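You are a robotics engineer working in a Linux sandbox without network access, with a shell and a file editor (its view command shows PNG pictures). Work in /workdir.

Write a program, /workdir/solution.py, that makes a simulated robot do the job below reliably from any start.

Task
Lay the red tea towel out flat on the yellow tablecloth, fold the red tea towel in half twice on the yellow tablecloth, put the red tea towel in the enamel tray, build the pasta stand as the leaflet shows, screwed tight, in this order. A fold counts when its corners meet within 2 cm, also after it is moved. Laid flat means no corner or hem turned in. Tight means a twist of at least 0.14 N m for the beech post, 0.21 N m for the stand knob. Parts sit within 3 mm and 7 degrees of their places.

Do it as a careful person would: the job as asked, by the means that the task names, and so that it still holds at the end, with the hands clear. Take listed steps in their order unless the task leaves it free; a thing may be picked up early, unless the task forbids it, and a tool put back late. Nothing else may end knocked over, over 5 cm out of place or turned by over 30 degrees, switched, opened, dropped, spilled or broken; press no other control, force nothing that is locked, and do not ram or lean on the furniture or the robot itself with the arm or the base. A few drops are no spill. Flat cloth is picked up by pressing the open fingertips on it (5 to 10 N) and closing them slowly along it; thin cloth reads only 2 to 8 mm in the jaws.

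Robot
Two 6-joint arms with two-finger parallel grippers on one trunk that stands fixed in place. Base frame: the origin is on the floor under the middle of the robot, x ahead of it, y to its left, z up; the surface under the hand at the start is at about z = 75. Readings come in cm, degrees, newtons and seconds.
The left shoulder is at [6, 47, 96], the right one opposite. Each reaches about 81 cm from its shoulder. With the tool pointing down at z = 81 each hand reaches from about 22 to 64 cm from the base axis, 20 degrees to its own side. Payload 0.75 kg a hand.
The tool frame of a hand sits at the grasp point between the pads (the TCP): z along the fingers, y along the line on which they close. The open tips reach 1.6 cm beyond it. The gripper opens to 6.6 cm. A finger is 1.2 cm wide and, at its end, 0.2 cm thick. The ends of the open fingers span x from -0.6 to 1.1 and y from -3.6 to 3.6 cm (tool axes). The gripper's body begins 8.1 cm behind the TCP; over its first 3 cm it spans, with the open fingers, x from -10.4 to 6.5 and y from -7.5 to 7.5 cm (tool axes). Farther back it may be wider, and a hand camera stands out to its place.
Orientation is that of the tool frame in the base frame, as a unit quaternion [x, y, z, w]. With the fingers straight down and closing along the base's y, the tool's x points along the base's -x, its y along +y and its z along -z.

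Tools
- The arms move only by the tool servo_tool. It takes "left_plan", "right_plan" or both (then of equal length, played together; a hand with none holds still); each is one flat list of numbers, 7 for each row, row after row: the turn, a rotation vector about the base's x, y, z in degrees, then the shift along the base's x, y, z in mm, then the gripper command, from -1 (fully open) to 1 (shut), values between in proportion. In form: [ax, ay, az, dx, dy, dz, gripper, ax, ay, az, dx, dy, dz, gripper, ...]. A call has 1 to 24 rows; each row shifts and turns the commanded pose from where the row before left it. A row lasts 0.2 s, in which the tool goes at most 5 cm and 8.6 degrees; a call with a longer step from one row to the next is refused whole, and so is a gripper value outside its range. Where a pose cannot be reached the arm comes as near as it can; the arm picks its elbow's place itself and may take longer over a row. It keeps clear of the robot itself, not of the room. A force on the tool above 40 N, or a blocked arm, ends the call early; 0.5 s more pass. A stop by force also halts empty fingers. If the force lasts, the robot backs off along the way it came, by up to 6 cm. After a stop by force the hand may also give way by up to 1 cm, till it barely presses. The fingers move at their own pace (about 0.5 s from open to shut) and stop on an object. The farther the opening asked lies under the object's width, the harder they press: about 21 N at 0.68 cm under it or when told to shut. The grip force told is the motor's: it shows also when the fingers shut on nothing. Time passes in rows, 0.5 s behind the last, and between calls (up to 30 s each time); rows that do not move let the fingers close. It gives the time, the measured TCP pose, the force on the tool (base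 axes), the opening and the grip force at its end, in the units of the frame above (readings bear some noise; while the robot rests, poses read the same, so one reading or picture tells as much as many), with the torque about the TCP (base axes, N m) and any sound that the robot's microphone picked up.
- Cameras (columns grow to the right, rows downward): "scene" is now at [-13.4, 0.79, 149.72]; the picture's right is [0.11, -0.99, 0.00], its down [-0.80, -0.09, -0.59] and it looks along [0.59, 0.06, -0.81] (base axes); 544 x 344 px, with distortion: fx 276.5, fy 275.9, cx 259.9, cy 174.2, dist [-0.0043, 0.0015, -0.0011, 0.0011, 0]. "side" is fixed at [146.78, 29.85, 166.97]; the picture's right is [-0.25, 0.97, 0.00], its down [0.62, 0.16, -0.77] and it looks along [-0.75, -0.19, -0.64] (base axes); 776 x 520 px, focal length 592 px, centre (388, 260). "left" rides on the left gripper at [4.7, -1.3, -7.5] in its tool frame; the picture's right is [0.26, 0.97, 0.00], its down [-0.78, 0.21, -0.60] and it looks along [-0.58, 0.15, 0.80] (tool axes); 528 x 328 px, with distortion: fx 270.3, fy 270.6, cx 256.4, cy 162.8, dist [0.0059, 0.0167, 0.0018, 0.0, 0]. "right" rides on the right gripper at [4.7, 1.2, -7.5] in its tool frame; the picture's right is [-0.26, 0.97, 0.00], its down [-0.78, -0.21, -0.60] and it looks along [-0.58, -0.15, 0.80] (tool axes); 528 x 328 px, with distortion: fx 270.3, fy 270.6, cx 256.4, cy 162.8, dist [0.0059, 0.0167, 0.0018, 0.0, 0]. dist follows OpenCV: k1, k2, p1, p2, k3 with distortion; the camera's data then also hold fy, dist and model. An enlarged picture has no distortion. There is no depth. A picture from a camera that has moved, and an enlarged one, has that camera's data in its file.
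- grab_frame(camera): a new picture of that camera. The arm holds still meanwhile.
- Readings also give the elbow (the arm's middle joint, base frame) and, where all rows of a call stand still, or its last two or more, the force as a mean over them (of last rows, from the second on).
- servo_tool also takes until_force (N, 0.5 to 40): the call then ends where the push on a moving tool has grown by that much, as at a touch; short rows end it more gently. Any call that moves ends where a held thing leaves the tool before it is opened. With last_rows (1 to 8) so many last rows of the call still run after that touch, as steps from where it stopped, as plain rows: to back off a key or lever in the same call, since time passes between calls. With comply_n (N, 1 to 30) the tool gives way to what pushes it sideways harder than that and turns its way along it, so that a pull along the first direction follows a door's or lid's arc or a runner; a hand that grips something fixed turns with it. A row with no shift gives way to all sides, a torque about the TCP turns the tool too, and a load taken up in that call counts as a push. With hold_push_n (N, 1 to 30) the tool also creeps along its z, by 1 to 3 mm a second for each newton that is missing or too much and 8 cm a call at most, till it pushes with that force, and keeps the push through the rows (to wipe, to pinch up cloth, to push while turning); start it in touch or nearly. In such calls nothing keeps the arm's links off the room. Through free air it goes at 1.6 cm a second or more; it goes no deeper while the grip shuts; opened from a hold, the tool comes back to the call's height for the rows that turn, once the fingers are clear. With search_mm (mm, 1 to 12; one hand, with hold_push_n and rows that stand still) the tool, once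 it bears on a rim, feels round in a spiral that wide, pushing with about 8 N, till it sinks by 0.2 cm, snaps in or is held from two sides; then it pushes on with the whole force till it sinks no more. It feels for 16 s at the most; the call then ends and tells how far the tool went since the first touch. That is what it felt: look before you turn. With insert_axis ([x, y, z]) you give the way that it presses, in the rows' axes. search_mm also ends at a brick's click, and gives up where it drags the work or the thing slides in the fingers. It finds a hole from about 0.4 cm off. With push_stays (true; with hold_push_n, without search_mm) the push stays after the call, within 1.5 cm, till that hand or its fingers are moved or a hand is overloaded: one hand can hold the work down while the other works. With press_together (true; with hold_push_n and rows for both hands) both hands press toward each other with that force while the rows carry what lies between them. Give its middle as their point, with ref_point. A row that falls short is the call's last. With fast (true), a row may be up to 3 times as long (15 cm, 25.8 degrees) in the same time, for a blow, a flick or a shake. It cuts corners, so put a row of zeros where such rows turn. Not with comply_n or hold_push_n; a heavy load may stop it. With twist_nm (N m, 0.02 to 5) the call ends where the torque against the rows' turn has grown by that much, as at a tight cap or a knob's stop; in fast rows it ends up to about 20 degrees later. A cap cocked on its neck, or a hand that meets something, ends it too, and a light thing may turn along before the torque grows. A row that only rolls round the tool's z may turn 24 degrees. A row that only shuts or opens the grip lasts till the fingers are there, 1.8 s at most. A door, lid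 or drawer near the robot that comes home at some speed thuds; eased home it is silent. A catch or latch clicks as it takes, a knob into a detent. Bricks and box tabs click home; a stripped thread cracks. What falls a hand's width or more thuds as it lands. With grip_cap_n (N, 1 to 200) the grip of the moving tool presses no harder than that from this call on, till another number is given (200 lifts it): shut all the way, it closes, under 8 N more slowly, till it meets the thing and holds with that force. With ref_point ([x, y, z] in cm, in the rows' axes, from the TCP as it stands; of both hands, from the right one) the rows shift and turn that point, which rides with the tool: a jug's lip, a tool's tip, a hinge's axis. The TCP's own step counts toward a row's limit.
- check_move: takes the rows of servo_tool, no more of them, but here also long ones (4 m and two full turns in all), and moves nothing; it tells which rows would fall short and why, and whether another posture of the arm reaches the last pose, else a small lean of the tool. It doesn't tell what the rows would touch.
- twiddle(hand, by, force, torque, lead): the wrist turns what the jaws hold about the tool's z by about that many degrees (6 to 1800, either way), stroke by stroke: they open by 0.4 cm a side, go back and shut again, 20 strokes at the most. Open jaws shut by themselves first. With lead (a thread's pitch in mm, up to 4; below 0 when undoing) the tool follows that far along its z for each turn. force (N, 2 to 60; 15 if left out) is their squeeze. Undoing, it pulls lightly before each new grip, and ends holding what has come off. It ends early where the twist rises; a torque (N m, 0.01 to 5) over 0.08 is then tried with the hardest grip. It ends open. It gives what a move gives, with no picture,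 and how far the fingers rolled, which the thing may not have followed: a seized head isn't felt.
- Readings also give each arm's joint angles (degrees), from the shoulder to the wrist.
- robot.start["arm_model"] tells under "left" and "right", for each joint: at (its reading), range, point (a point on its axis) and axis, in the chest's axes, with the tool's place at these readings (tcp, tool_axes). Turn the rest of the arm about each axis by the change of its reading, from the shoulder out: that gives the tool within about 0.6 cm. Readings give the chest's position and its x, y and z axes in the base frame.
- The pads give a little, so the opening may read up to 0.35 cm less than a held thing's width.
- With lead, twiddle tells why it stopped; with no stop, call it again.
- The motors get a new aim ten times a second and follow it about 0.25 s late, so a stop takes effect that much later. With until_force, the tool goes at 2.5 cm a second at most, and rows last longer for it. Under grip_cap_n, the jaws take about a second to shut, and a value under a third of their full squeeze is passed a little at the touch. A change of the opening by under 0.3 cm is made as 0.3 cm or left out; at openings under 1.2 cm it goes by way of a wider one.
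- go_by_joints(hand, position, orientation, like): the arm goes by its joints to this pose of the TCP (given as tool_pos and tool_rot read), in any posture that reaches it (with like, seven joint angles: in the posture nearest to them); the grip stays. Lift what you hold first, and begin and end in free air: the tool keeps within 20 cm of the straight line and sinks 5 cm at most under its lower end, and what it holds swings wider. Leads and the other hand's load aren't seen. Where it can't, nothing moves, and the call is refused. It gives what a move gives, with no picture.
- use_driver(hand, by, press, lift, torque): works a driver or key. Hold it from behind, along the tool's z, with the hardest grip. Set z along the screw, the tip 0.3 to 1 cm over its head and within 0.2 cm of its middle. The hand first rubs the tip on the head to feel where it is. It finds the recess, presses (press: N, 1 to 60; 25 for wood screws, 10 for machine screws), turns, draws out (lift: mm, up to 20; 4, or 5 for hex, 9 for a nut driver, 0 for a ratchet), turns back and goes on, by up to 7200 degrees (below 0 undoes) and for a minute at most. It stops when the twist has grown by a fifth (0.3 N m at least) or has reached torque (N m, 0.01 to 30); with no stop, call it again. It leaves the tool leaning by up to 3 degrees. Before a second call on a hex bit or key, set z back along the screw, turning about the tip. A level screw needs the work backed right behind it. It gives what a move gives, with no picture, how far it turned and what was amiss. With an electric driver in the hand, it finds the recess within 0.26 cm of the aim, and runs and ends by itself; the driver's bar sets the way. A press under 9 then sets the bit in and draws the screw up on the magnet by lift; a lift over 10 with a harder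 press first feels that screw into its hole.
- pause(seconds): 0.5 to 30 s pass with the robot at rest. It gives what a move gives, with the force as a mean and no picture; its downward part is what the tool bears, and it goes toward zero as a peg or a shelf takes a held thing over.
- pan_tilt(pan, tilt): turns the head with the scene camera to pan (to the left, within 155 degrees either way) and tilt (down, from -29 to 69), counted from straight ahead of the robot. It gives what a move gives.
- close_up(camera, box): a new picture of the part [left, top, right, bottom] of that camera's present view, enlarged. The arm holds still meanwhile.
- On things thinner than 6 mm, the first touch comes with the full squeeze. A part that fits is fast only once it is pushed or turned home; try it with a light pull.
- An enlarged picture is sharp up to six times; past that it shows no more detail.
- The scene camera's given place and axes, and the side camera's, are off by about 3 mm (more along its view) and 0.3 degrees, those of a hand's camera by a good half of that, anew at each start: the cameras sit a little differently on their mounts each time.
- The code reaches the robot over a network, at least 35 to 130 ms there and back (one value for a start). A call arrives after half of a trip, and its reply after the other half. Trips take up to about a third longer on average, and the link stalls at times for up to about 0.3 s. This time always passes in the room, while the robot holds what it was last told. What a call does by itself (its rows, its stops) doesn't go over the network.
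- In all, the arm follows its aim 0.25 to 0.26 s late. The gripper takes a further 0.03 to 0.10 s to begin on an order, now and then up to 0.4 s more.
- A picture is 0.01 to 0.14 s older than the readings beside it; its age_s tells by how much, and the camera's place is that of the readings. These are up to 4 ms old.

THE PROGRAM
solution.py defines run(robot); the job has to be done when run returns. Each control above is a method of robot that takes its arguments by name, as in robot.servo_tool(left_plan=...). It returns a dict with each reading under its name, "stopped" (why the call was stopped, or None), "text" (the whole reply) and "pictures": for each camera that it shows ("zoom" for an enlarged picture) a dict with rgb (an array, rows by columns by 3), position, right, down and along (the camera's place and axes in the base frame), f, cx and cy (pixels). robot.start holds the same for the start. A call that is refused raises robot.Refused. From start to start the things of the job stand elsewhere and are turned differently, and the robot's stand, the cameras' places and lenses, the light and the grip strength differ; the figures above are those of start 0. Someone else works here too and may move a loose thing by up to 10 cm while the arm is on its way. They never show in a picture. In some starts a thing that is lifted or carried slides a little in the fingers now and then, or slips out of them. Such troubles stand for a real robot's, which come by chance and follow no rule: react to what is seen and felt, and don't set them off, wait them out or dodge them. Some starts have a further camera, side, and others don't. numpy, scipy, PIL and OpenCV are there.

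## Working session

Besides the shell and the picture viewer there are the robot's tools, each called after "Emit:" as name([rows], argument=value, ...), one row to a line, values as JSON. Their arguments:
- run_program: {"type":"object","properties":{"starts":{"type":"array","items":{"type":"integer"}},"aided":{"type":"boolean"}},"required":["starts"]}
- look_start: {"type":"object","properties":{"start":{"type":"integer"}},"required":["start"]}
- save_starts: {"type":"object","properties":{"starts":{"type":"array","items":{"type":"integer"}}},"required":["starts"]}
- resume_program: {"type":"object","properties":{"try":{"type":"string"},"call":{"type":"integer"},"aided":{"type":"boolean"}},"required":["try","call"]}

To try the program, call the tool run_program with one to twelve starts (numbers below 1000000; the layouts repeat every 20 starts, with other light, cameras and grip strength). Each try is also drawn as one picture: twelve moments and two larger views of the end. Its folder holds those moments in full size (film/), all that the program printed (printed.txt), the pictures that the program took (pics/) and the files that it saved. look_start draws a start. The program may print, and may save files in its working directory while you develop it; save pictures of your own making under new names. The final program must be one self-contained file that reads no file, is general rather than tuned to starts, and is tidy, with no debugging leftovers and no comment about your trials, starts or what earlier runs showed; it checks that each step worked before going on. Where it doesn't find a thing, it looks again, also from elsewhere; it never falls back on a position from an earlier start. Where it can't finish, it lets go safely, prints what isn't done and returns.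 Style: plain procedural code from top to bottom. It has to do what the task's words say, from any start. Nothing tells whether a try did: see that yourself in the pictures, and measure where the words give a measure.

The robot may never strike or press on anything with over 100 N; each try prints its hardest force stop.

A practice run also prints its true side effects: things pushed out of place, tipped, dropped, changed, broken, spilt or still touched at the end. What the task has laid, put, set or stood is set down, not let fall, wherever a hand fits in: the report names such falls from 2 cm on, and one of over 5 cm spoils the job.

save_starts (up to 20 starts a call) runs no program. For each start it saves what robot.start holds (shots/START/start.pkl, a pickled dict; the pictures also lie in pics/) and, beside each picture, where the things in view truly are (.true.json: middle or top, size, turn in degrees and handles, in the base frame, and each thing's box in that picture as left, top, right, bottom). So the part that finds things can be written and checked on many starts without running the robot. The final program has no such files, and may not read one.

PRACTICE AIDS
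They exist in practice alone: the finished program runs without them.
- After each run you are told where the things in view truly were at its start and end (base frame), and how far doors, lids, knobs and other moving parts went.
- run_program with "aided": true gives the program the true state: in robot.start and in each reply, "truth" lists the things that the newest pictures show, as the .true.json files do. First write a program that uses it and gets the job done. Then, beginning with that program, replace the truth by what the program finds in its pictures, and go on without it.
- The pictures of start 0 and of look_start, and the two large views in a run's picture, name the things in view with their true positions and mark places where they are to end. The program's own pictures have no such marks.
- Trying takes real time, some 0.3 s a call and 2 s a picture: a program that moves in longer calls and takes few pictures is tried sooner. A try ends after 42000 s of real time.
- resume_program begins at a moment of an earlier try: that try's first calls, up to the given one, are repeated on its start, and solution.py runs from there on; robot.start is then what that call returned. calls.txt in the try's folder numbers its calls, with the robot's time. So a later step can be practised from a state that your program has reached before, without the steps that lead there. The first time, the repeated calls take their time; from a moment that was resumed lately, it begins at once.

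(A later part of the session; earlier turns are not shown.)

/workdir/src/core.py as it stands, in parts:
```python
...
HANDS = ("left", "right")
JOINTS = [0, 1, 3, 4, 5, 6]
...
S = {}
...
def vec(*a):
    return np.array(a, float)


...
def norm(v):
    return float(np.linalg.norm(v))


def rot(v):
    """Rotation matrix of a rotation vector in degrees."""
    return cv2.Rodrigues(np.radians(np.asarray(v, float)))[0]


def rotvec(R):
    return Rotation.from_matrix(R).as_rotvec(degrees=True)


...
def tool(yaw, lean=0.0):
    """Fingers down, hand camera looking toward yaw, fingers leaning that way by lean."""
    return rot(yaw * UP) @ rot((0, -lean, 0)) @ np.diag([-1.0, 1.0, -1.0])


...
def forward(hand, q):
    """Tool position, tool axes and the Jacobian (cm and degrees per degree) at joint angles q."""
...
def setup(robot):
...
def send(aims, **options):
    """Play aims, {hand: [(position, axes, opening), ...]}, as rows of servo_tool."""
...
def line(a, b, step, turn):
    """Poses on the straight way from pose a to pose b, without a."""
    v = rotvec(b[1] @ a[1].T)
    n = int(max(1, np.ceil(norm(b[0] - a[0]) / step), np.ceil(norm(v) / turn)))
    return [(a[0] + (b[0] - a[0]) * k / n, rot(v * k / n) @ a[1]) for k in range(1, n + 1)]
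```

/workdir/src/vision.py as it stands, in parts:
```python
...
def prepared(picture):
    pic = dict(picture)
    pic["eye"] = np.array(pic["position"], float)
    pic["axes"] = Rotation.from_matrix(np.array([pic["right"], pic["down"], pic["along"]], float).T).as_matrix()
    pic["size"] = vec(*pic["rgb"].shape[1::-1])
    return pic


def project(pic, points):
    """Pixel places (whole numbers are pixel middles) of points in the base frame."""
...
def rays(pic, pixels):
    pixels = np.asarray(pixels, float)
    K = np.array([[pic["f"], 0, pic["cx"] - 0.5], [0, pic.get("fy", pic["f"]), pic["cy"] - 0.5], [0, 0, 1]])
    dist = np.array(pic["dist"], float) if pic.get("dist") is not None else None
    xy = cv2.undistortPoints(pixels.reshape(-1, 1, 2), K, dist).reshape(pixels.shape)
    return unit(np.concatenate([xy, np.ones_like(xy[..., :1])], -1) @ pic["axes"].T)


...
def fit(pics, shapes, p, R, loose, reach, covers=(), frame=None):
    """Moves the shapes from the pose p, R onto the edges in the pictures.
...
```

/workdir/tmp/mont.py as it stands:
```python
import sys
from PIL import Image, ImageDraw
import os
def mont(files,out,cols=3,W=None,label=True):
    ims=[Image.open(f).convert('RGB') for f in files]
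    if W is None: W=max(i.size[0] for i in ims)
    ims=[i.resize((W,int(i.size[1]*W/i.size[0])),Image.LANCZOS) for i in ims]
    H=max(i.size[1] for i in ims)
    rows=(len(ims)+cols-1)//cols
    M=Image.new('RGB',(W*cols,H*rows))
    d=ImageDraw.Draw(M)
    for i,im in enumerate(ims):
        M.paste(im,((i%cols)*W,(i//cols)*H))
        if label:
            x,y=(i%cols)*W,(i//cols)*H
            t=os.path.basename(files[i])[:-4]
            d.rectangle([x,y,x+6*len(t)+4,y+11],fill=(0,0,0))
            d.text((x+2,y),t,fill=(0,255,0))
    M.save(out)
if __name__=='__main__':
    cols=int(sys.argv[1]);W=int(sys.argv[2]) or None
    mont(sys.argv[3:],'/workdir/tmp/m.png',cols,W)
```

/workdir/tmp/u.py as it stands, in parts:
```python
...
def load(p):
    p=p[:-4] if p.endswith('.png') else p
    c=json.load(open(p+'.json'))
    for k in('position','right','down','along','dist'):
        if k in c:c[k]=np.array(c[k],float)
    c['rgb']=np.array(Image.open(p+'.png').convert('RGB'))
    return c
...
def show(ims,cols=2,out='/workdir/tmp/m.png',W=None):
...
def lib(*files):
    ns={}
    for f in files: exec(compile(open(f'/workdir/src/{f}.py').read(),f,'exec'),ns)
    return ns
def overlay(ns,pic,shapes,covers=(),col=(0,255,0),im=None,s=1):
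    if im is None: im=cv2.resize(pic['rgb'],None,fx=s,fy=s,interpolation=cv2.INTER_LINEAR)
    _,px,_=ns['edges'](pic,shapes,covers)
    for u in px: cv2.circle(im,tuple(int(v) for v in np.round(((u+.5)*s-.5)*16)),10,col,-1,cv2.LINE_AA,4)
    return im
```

```bash
cd /workdir; cat > tmp/t3.py <<'E'
import sys;sys.path.insert(0,'tmp')
from u import *
ns=lib('core','vision');globals().update(ns)
np.set_printoptions(precision=2,suppress=True,linewidth=200)
for s in(0,4):
    out,m=pickle.load(open(f'tmp/err{s}.pkl','rb'));S['model']=m
    for h in HANDS:
        D=[o for o in out if o[0]==h and o[4]>.62]
        for mode in('off','off+cam','off+cam+base','off+cam+sag','off+cam+sag+back','off+cam+sag+base'):
            def f(x):
                r=[]
                for _,q,dp,dR,sh,sg,(tp,tR) in D:
                    p0,R0,J=forward(h,q)
                    dq=x[:6].copy()
                    if 'sag' in mode:
                        w=p0-20*R0[:,2]
                        dq[1]+=x[18]*np.hypot(*(w-m[h]['point'][1])[:2])/40; dq[2]+=x[19]*np.cos(np.radians(q[1]+q[2]-90)); dq[4]+=x[20]*(-J[2,4]/.35)
                    if 'back' in mode: dq+=x[21:27]*sg
                    p,R,_=forward(h,q+dq)
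                    if 'cam' in mode: p=p+R@x[6:9];R=R@rot(x[9:12])
                    if 'base' in mode: B=rot(x[15:18]);c=m[h]['point'][0];p=B@(p-c)+c+x[12:15];R=B@R
                    r+=list(p-p0-dp)+list(.3*(rotvec(R@R0.T)-dR))
                return np.r_[r,x[:6]*.01,x[6:12]*.1,x[12:]*.02]
            sol=least_squares(f,np.zeros(27),loss='soft_l1',f_scale=.1)
            r=sol.fun[:6*len(D)].reshape(-1,6)
            x=sol.x
            print(s,h[0],len(D),mode.ljust(18),'res mm',(1.48*np.median(abs(r[:,:3]),0)*10).round(1),'deg',(1.48*np.median(abs(r[:,3:]),0)/.3).round(2),x[:6],*([x[6:12]] if mode=='off+cam' else []),*([x[12:18]] if 'base' in mode else []),*([x[18:21]] if 'sag' in mode else []),*([x[21:]] if 'back' in mode else []))
E
python3 tmp/t3.py
```

```text
0 l 12 off                res mm [1.9 0.4 2.5] deg [0.13 0.16 0.15] [ 0.49  0.35  0.48 -2.61  0.23  2.56]
0 l 12 off+cam            res mm [0.9 0.8 2.2] deg [0.08 0.17 0.17] [ 0.5  -0.44 -0.06 -2.34  1.2   2.44] [ 0.13  0.06  0.98 -0.29  0.35 -0.02]
0 l 12 off+cam+base       res mm [0.7 0.9 0.5] deg [0.13 0.09 0.1 ] [ 0.85 -1.32  1.01 -1.87  0.88  2.95] [ 0.98  0.16  0.53  0.83 -0.37 -0.21]
0 l 12 off+cam+sag        res mm [0.8 0.6 1.2] deg [0.19 0.13 0.16] [ 0.49  0.78 -0.92 -2.35  1.09  2.43] [-0.83  0.88  0.16]
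0 l 12 off+cam+sag+back   res mm [0.9 0.7 1.1] deg [0.21 0.13 0.06] [ 0.48  0.67 -0.62 -2.33  1.15  2.4 ] [-0.81  0.56 -0.07] [ 0.02  0.   -0.04  0.06 -0.06 -0.06]
0 l 12 off+cam+sag+base   res mm [0.8 0.3 0.6] deg [0.12 0.09 0.1 ] [ 0.78 -0.57  0.7  -1.89  0.81  2.87] [ 0.75  0.28  0.67  1.11 -0.14 -0.19] [-0.54 -0.   -0.07]
0 r 32 off                res mm [2.3 0.6 1.2] deg [0.34 0.2  0.13] [ 0.78 -0.1   0.6  -1.33 -1.28  1.78]
0 r 32 off+cam            res mm [1.2 0.9 1.2] deg [0.26 0.16 0.12] [ 0.92  0.04  0.31 -1.38 -1.24  1.91] [ 0.18 -0.11  0.02 -0.08  0.16  0.02]
0 r 32 off+cam+base       res mm [0.9 0.7 1. ] deg [0.22 0.17 0.14] [ 0.05 -0.21  0.34 -1.19 -1.2   1.04] [-0.48  0.52  0.14 -0.43 -0.08  0.01]
0 r 32 off+cam+sag        res mm [1.4 0.9 1. ] deg [0.24 0.13 0.12] [ 0.92  0.24  1.16 -1.37 -1.26  1.91] [-0.16 -0.88 -1.22]
0 r 32 off+cam+sag+back   res mm [1.3 0.9 1. ] deg [0.23 0.14 0.11] [ 0.92  0.35  1.16 -1.37 -1.29  1.92] [-0.24 -0.86 -1.2 ] [-0.02  0.02  0.   -0.04  0.05  0.03]
0 r 32 off+cam+sag+base   res mm [0.8 0.7 0.8] deg [0.22 0.19 0.13] [ 0.06 -0.36  1.21 -1.19 -1.11  1.05] [-0.43  0.56 -0.01 -0.35 -0.13  0.02] [ 0.1  -0.89 -0.95]
4 l 12 off                res mm [2.2 0.8 2.7] deg [0.22 0.19 0.09] [ 0.34  0.77 -0.52 -1.53  0.8  -1.34]
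4 l 12 off+cam            res mm [1.  0.8 1.7] deg [0.13 0.16 0.15] [ 0.25 -0.63 -0.22 -1.69  1.49 -1.32] [-0.19 -0.08  1.12  0.3   0.32  0.01]
4 l 12 off+cam+base       res mm [0.8 0.9 0.8] deg [0.09 0.15 0.11] [ 0.99 -1.42  0.58 -1.51  1.36 -0.4 ] [ 1.26  0.39  0.35  0.43  0.02 -0.25]
4 l 12 off+cam+sag        res mm [1.3 0.5 0.9] deg [0.23 0.15 0.14] [ 0.27  0.68 -1.28 -1.72  1.36 -1.3 ] [-0.84  1.07  0.05]
4 l 12 off+cam+sag+back   res mm [1.3 0.8 0.8] deg [0.28 0.1  0.08] [ 0.26  0.61 -0.93 -1.71  1.38 -1.31] [-0.8   0.71 -0.46] [-0.   -0.02 -0.05  0.07 -0.09 -0.  ]
4 l 12 off+cam+sag+base   res mm [0.8 0.6 0.7] deg [0.2  0.13 0.1 ] [ 0.87 -0.71 -0.19 -1.57  1.29 -0.54] [ 0.92  0.46  0.46  0.82  0.37 -0.21] [-0.59  0.46 -0.01]
4 r 32 off                res mm [1.5 1.9 1.5] deg [0.26 0.29 0.07] [ 0.87  1.29 -1.29 -2.52  1.51  2.89]
4 r 32 off+cam            res mm [1.6 1.  1.4] deg [0.19 0.25 0.07] [ 0.88  0.92 -0.9  -2.4   1.33  2.85] [-0.17 -0.07  0.1   0.16  0.26  0.03]
4 r 32 off+cam+base       res mm [0.8 0.5 0.5] deg [0.2  0.22 0.08] [ 0.4   0.14 -0.03 -2.13  1.28  2.43] [ 0.24  0.49 -0.14 -0.43 -0.3   0.1 ]
4 r 32 off+cam+sag        res mm [1.6 0.8 0.8] deg [0.21 0.27 0.07] [ 0.91  2.01 -0.26 -2.44  1.31  2.9 ] [-0.92 -0.7  -1.24]
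4 r 32 off+cam+sag+back   res mm [1.6 0.8 0.8] deg [0.24 0.28 0.07] [ 0.91  2.09 -0.31 -2.43  1.28  2.9 ] [-0.99 -0.63 -1.28] [-0.03  0.02  0.01 -0.02  0.02  0.  ]
4 r 32 off+cam+sag+base   res mm [0.9 0.4 0.5] deg [0.21 0.21 0.07] [ 0.42  0.2   0.63 -2.15  1.31  2.45] [ 0.26  0.49 -0.23 -0.36 -0.29  0.11] [-0.05 -0.68 -1.1 ]
```

```bash
cd /workdir
cat > src/exp2.py <<'E'

def raw(hand,p,R,g=None,step=3,hold=2):
    g=S['grip'][hand] if g is None else g
    a=[(x,y,g) for x,y in line(S['aim'][hand],(np.array(p,float),R),step,7)]
    r=send({hand:a+[a[-1]]*hold})
    if r['stopped']: print(r['stopped'])
    return r
def zoom(cam,c,w):
    pic=prepared(S['robot'].start['pictures'][cam]);u=project(pic,c);r=w*pic['f']/norm(c-pic['eye'])
    S['robot'].close_up(camera=cam,box=[int(u[0]-r),int(u[1]-r*.66),int(u[0]+r),int(u[1]+r*.66)])
def run(robot):
    import pickle
    setup(robot)
    log=[]
    raw('right',(38,-35,105),tool(0))
    raw('left',(55,55,88),tool(0))
    for g in (6.6,4.4,2.2,1.0,0):
        r=raw('left',(55,55,88),tool(0),g,hold=4)
        log.append((r,robot.grab_frame(camera='left')['pictures']['left']))
    for yaw,g in((0,6.6),(0,1.0),(90,6.6),(180-35,6.6)):
        raw('left',(55,35,95),tool(yaw),g,hold=4)
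        zoom('side',vec(55,35,101),20)
    pickle.dump(log,open('log.pkl','wb'))
    r=raw('left',(55,55,88),tool(0),6.6,hold=4)
    for l,_ in log:
        q=np.array(l['left_joint angles'])[JOINTS];print(l['left_opening'],forward('left',q)[0]-l['left_tool_pos'])
E
cat src/core.py src/vision.py src/exp2.py > solution.py
```

```text
(no output)
```

Emit:
run_program(starts=[0])

```text
start 0: the program ran to its end; ended at 35 s after 22 calls; force stops 0; side effects: none; picture: runs/008_start0/film.png
truly, at the start (base frame, cm): red tea towel middle [46.5, 27.4, 76.0], its own corners [[29.7, 34.5, 75.1], [28.4, 21.3, 75.1], [63.8, 21.8, 75.1], [61.5, 36.3, 75.1]], 51% lying open; yellow tablecloth top [58.6, 16.1, 75.0], turned -90.0 degrees; towel tray top [39.6, 48.6, 75.4], turned -75.0 degrees; marble foot middle [50.1, 3.1, 77.6], turned -90.0 degrees; walnut hub middle [34.6, 5.1, 77.0], turned -90.0 degrees; brass washer middle [49.1, -12.9, 76.9], turned -90.0 degrees; drying rod middle [36.1, -2.4, 77.1], turned -90.0 degrees; drying rod middle [36.1, -6.2, 77.1], turned -90.0 degrees; drying rod middle [36.1, -10.0, 77.1], turned -90.0 degrees; drying rod middle [36.1, -13.8, 77.1], turned -90.0 degrees; drying rod middle [36.1, -17.6, 77.1], turned -90.0 degrees; drying rod middle [36.1, -21.4, 77.1], turned -90.0 degrees; drying rod middle [36.1, -25.2, 77.1], turned -90.0 degrees; drying rod middle [36.1, -29.0, 77.1], turned -90.0 degrees; beech post middle [55.6, -17.8, 77.7], turned 0.0 degrees; stand knob middle [49.1, -20.9, 77.4], turned -90.0 degrees
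truly, at the end (base frame, cm): red tea towel middle [46.5, 27.4, 76.0], its own corners [[29.7, 34.5, 75.1], [28.4, 21.3, 75.1], [63.8, 21.8, 75.1], [61.5, 36.3, 75.1]], 51% lying open; yellow tablecloth top [58.6, 16.1, 75.0], turned -90.0 degrees; towel tray top [39.6, 48.6, 75.4], turned -75.0 degrees; marble foot middle [50.1, 3.1, 77.6], turned -90.0 degrees; walnut hub middle [34.6, 5.1, 77.0], turned -90.0 degrees; brass washer middle [49.1, -12.9, 76.9], turned -90.0 degrees; drying rod middle [36.1, -2.4, 77.1], turned -90.0 degrees; drying rod middle [36.1, -6.2, 77.1], turned -90.0 degrees; drying rod middle [36.1, -10.0, 77.1], turned -90.0 degrees; drying rod middle [36.1, -13.8, 77.1], turned -90.0 degrees; drying rod middle [36.1, -17.6, 77.1], turned -90.0 degrees; drying rod middle [36.1, -21.4, 77.1], turned -90.0 degrees; drying rod middle [36.1, -25.2, 77.1], turned -90.0 degrees; drying rod middle [36.1, -29.0, 77.1], turned -90.0 degrees; beech post middle [55.6, -17.8, 77.7], turned 0.0 degrees; stand knob middle [49.1, -20.9, 77.4], turned -90.0 degrees
6.59 [0.01637416 0.05244062 0.05883474]
4.39 [0.01637416 0.05244062 0.05883474]
2.2 [0.01637416 0.05244062 0.05883474]
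1.01 [0.01637416 0.05244062 0.05883474]
0.0 [0.01637416 0.05244062 0.05883474]
```

```bash
cd /workdir; python3 tmp/mont.py 3 600 $(ls runs/008_start0/pics/*left.png | tail -5) runs/008_start0/pics/*zoom.png
```

```text
(no output)
```

View /workdir/tmp/m.png

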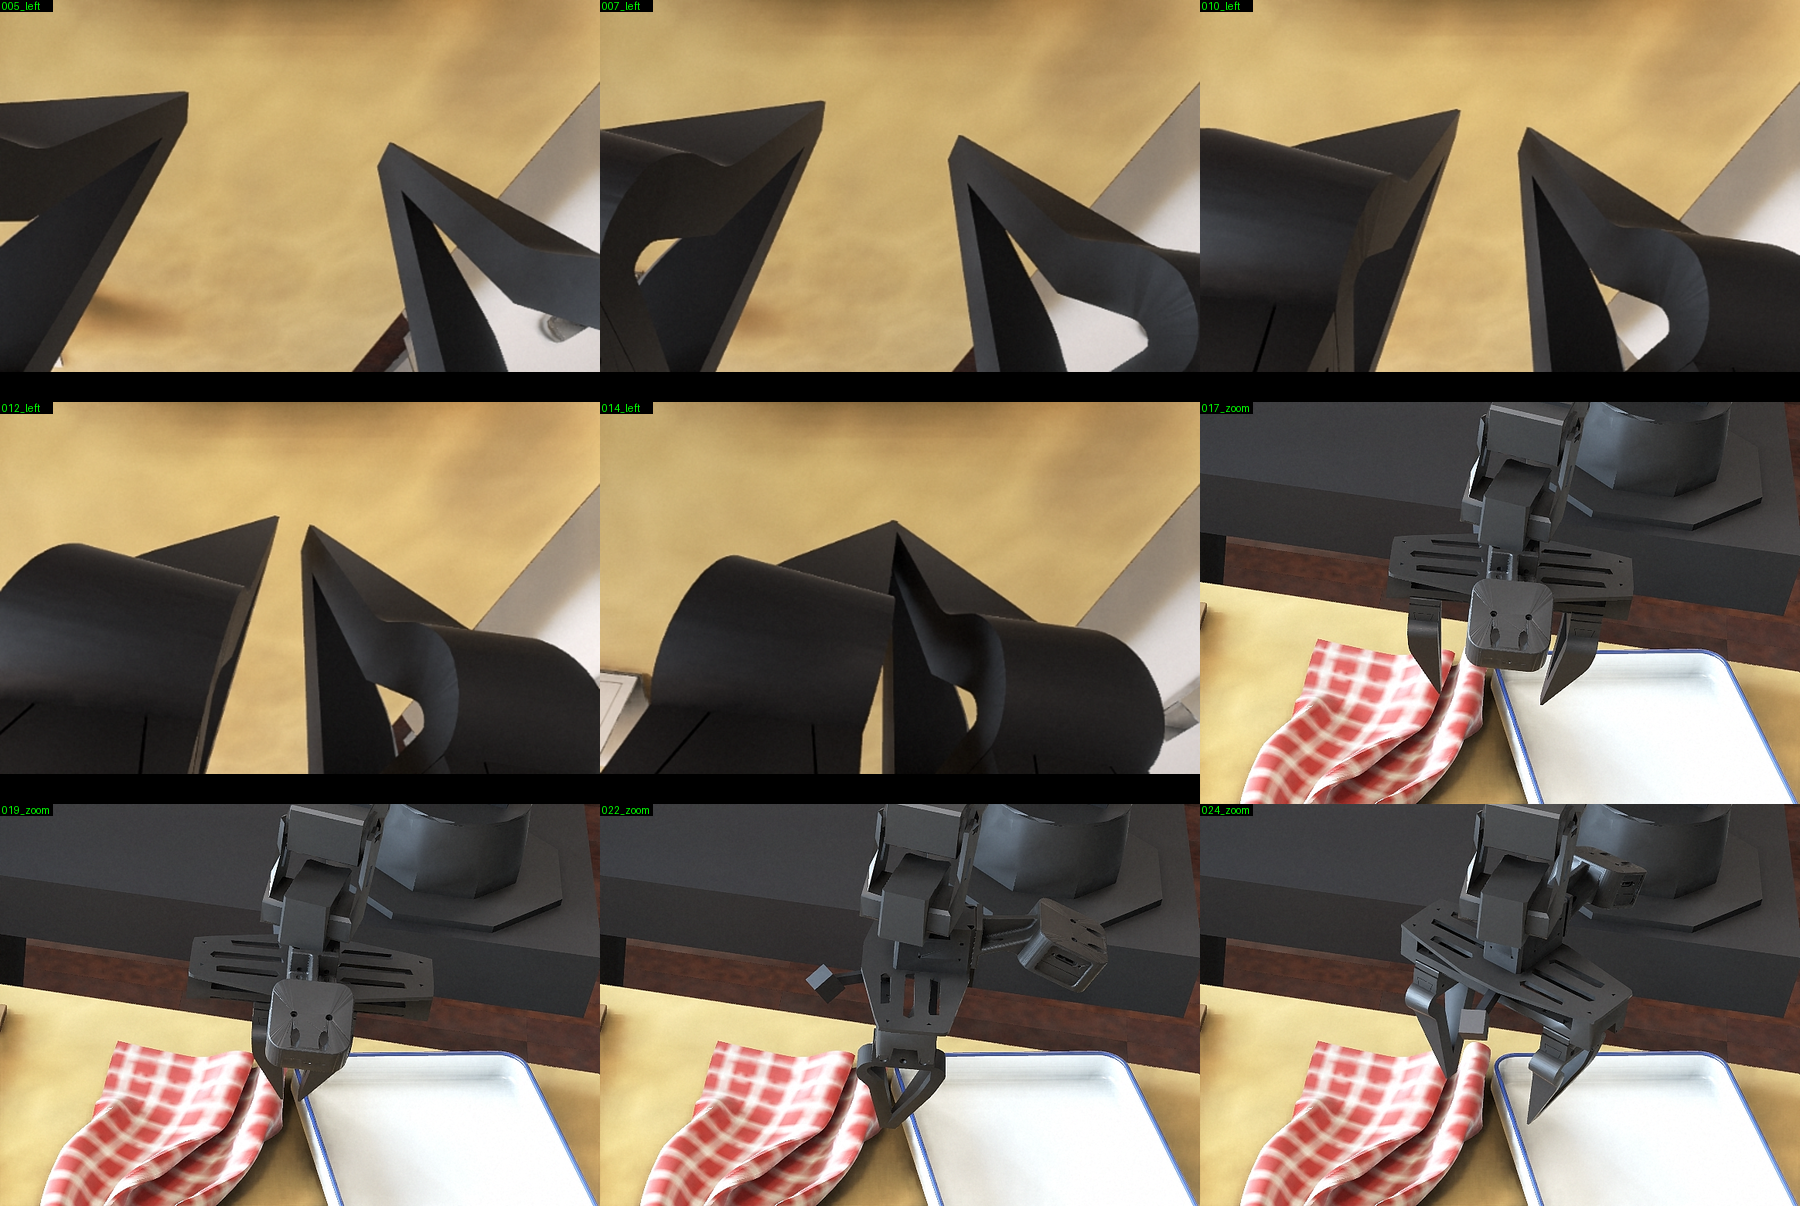

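```bash
cd /workdir
cat >> tmp/u.py <<'E'
def fit_params(ns,pics,fn,x0,sig,widths=(6,4,3,2,2,1.5),covers=None):
    """fn(x,k)->shapes for picture k"""
    from scipy.optimize import least_squares
    x=np.array(x0,float);sig=np.array(sig,float)
    def raw(pic,shapes):
        h=ns['hidden'];ins=ns['inside']
        ns['hidden']=lambda p,e,s:np.zeros(len(p),bool);ns['inside']=lambda pic,px,m=0:np.ones(len(px),bool)
        q={k:v for k,v in pic.items() if k!='blind'}
        r=ns['edges'](q,shapes);ns['hidden']=h;ns['inside']=ins
        return r
    for w in widths:
        A=[];b=[];W=[]
        for k,pic in enumerate(pics):
            sh=fn(x,k);P,px,n=ns['edges'](pic,sh,covers[k] if covers else ())
            if len(P)<3: continue
            off=np.arange(-2*w,2*w+.01,.25)
            st,sl=ns['edge_strength'](pic,px[:,None]+off[:,None]*n[:,None],n[:,None])
            sl=cv2.GaussianBlur(sl,(7,1),1.5)
            pk=(sl>=np.roll(sl,1,1))&(sl>=np.roll(sl,-1,1));pk[:,[0,-1]]=0
            bi=np.argmax(pk*st*np.exp(-.5*(off/w)**2),1);g=off[bi];wt=(pk*st)[np.arange(len(P)),bi]**2/(1+(2*g/w)**2)
            from scipy.spatial import cKDTree
            J=np.zeros((len(P),len(x)))
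            for j in range(len(x)):
                d=np.zeros(len(x));d[j]=sig[j]*.002
                P2,px2,_=raw(pic,fn(x+d,k));dist,i=cKDTree(P2).query(P)
                J[:,j]=np.where(dist<.02,((px2[i]-px)*n).sum(1)/d[j],0)
            A.append(J);b.append(g);W.append(wt)
        A,b,W=np.vstack(A),np.concatenate(b),np.concatenate(W)
        H=A.T@(A*W[:,None])+np.diag(1/sig**2)
        x+=np.linalg.solve(H,A.T@(W*b)-(x-x0)/sig**2)
    return x,np.sqrt(np.diag(np.linalg.inv(H))),np.sqrt((W*b*b).sum()/W.sum())
E
cat > tmp/t4.py <<'E'
import sys;sys.path.insert(0,'tmp')
from u import *
ns=lib('core','vision');globals().update(ns)
np.set_printoptions(precision=2,suppress=True,linewidth=200)
def intool(r,pic,h):
    pic=prepared(pic);p=np.array(r[h+'_tool_pos']);R=Rotation.from_quat(r[h+'_tool_rot']).as_matrix()
    pic['eye']=R.T@(pic['eye']-p);pic['axes']=R.T@pic['axes'];pic['open']=r[h+'_opening'];return pic
log=pickle.load(open('runs/008_start0/log.pkl','rb'))
pics=[intool(r,p,'left') for r,p in log][:4]
def ony(pic,u,y):
    d=rays(pic,np.array(u,float));return pic['eye']+d*(y-pic['eye'][1])/d[1]
p=pics[0]
print(ony(p,(165.4,81.8),-3.3),ony(p,(344,125.8),3.3),ony(p,(164.6,107.4),-3.3),ony(p,(332.6,145.2),3.3),ony(p,(46.6,326),-3.4),ony(p,(365,326),3.4))
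def model(x,o,t=0):
    L=[]
    for s in(-1,1):
        f=lambda a:vec(a[0],s*(o/2+a[1]),a[2])+t
        A,B,C,D,E=f((x[0],x[1],x[2])),f((x[3],x[4],x[2])),f((x[5],x[6],-3)),f((x[7],x[8],-1.2)),f((x[0],x[9],x[2]))
        L+=[(A+.15*(B-A),B+.15*(A-B)),(B+.06*(C-B),C),(E+.06*(D-E),D)]
    return [dict(lines=L)]
x0=[.4,0,1.6,-.5,0,-2.3,.1,1.5,1.1,.15,0,0,0]
x,sd,r=fit_params(ns,pics,lambda x,k:model(x,pics[k]['open'],x[10:]),x0,[.5,.1,.1,.5,.1,1,.3,1,1,.1,.2,.2,.2],widths=(16,12,9,6,4,3,2,2,1.5))
print(x,sd,r)
ims=[overlay(ns,p,model(x,p['open'],x[10:])) for p in pics]
T=[]
for i in range(10):
    d=pickle.load(open(f'shots/{i}/start.pkl','rb'))
    for h in HANDS:
        p=intool(d,d['pictures'][h],h)
        t,R,s=fit([p],model(x,6.59),np.zeros(3),np.eye(3),(.3,.3,.3,.2,.2,.2),.6);T.append(t);print(i,h,t,rotvec(R),round(s,2))
        if i==3:ims.append(overlay(ns,p,model(x,6.59,t)))
T=np.array(T);print(T[::2].mean(0),T[1::2].mean(0),T.std(0))
show(ims,3)
E
python3 tmp/t4.py
```

```text
[ 0.59 -3.3   1.65] [0.68 3.3  1.43] [-0.45 -3.3   1.78] [-0.28  3.3   1.54] [-1.45 -3.4  -5.26] [-1.83  3.4  -4.42]
[ 0.57  0.01  1.6  -0.4  -0.01 -2.03  0.45  1.14  1.4   0.17  0.04  0.02  0.02] [0.17 0.02 0.09 0.17 0.01 0.17 0.01 0.17 0.07 0.06 0.17 0.   0.1 ] 0.18056448161944103
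0 left [0.03 0.02 0.02] [0.03 0.04 0.04] 1.0
0 right [ 0.03  0.2  -0.41] [-0.1   0.05  0.08] 1.0
1 left [ 0.13  0.35 -0.04] [0.   0.02 0.01] 1.0
1 right [ 0.22 -0.   -0.06] [-0.06  0.05 -0.05] 0.99
2 left [ 0.34  0.17 -0.18] [-0.06  0.02  0.04] 1.0
2 right [ 0.3  -0.06 -0.19] [ 0.01  0.04 -0.06] 1.0
3 left [ 0.25  0.21 -0.16] [-0.1   0.02  0.14] 1.0
3 right [ 0.25 -0.01 -0.02] [-0.03  0.03 -0.04] 1.0
4 left [ 0.33  0.15 -0.08] [-0.03  0.03  0.11] 1.0
4 right [ 0.26  0.03 -0.39] [-0.04  0.03 -0.08] 0.99
5 left [ 0.2  -0.05  0.01] [0.02 0.01 0.12] 1.0
5 right [ 0.17  0.11 -0.23] [ 0.04  0.02 -0.15] 0.98
6 left [0.27 0.11 0.29] [-0.01  0.05  0.05] 0.99
6 right [ 0.25  0.07 -0.12] [ 0.01  0.02 -0.12] 0.99
7 left [-0.19  0.27  0.28] [ 0.08  0.01 -0.03] 1.0
7 right [-0.02  0.11 -0.13] [ 0.    0.05 -0.05] 1.0
8 left [0.14 0.24 0.33] [ 0.02  0.05 -0.01] 1.0
8 right [ 0.22  0.23 -0.32] [-0.03  0.05 -0.03] 1.0
9 left [0.15 0.15 0.23] [0.05 0.06 0.  ] 1.0
9 right [ 0.23  0.31 -0.26] [-0.07  0.06  0.01] 1.0
[0.16 0.16 0.07] [ 0.19  0.1  -0.21] [0.13 0.12 0.21]
```

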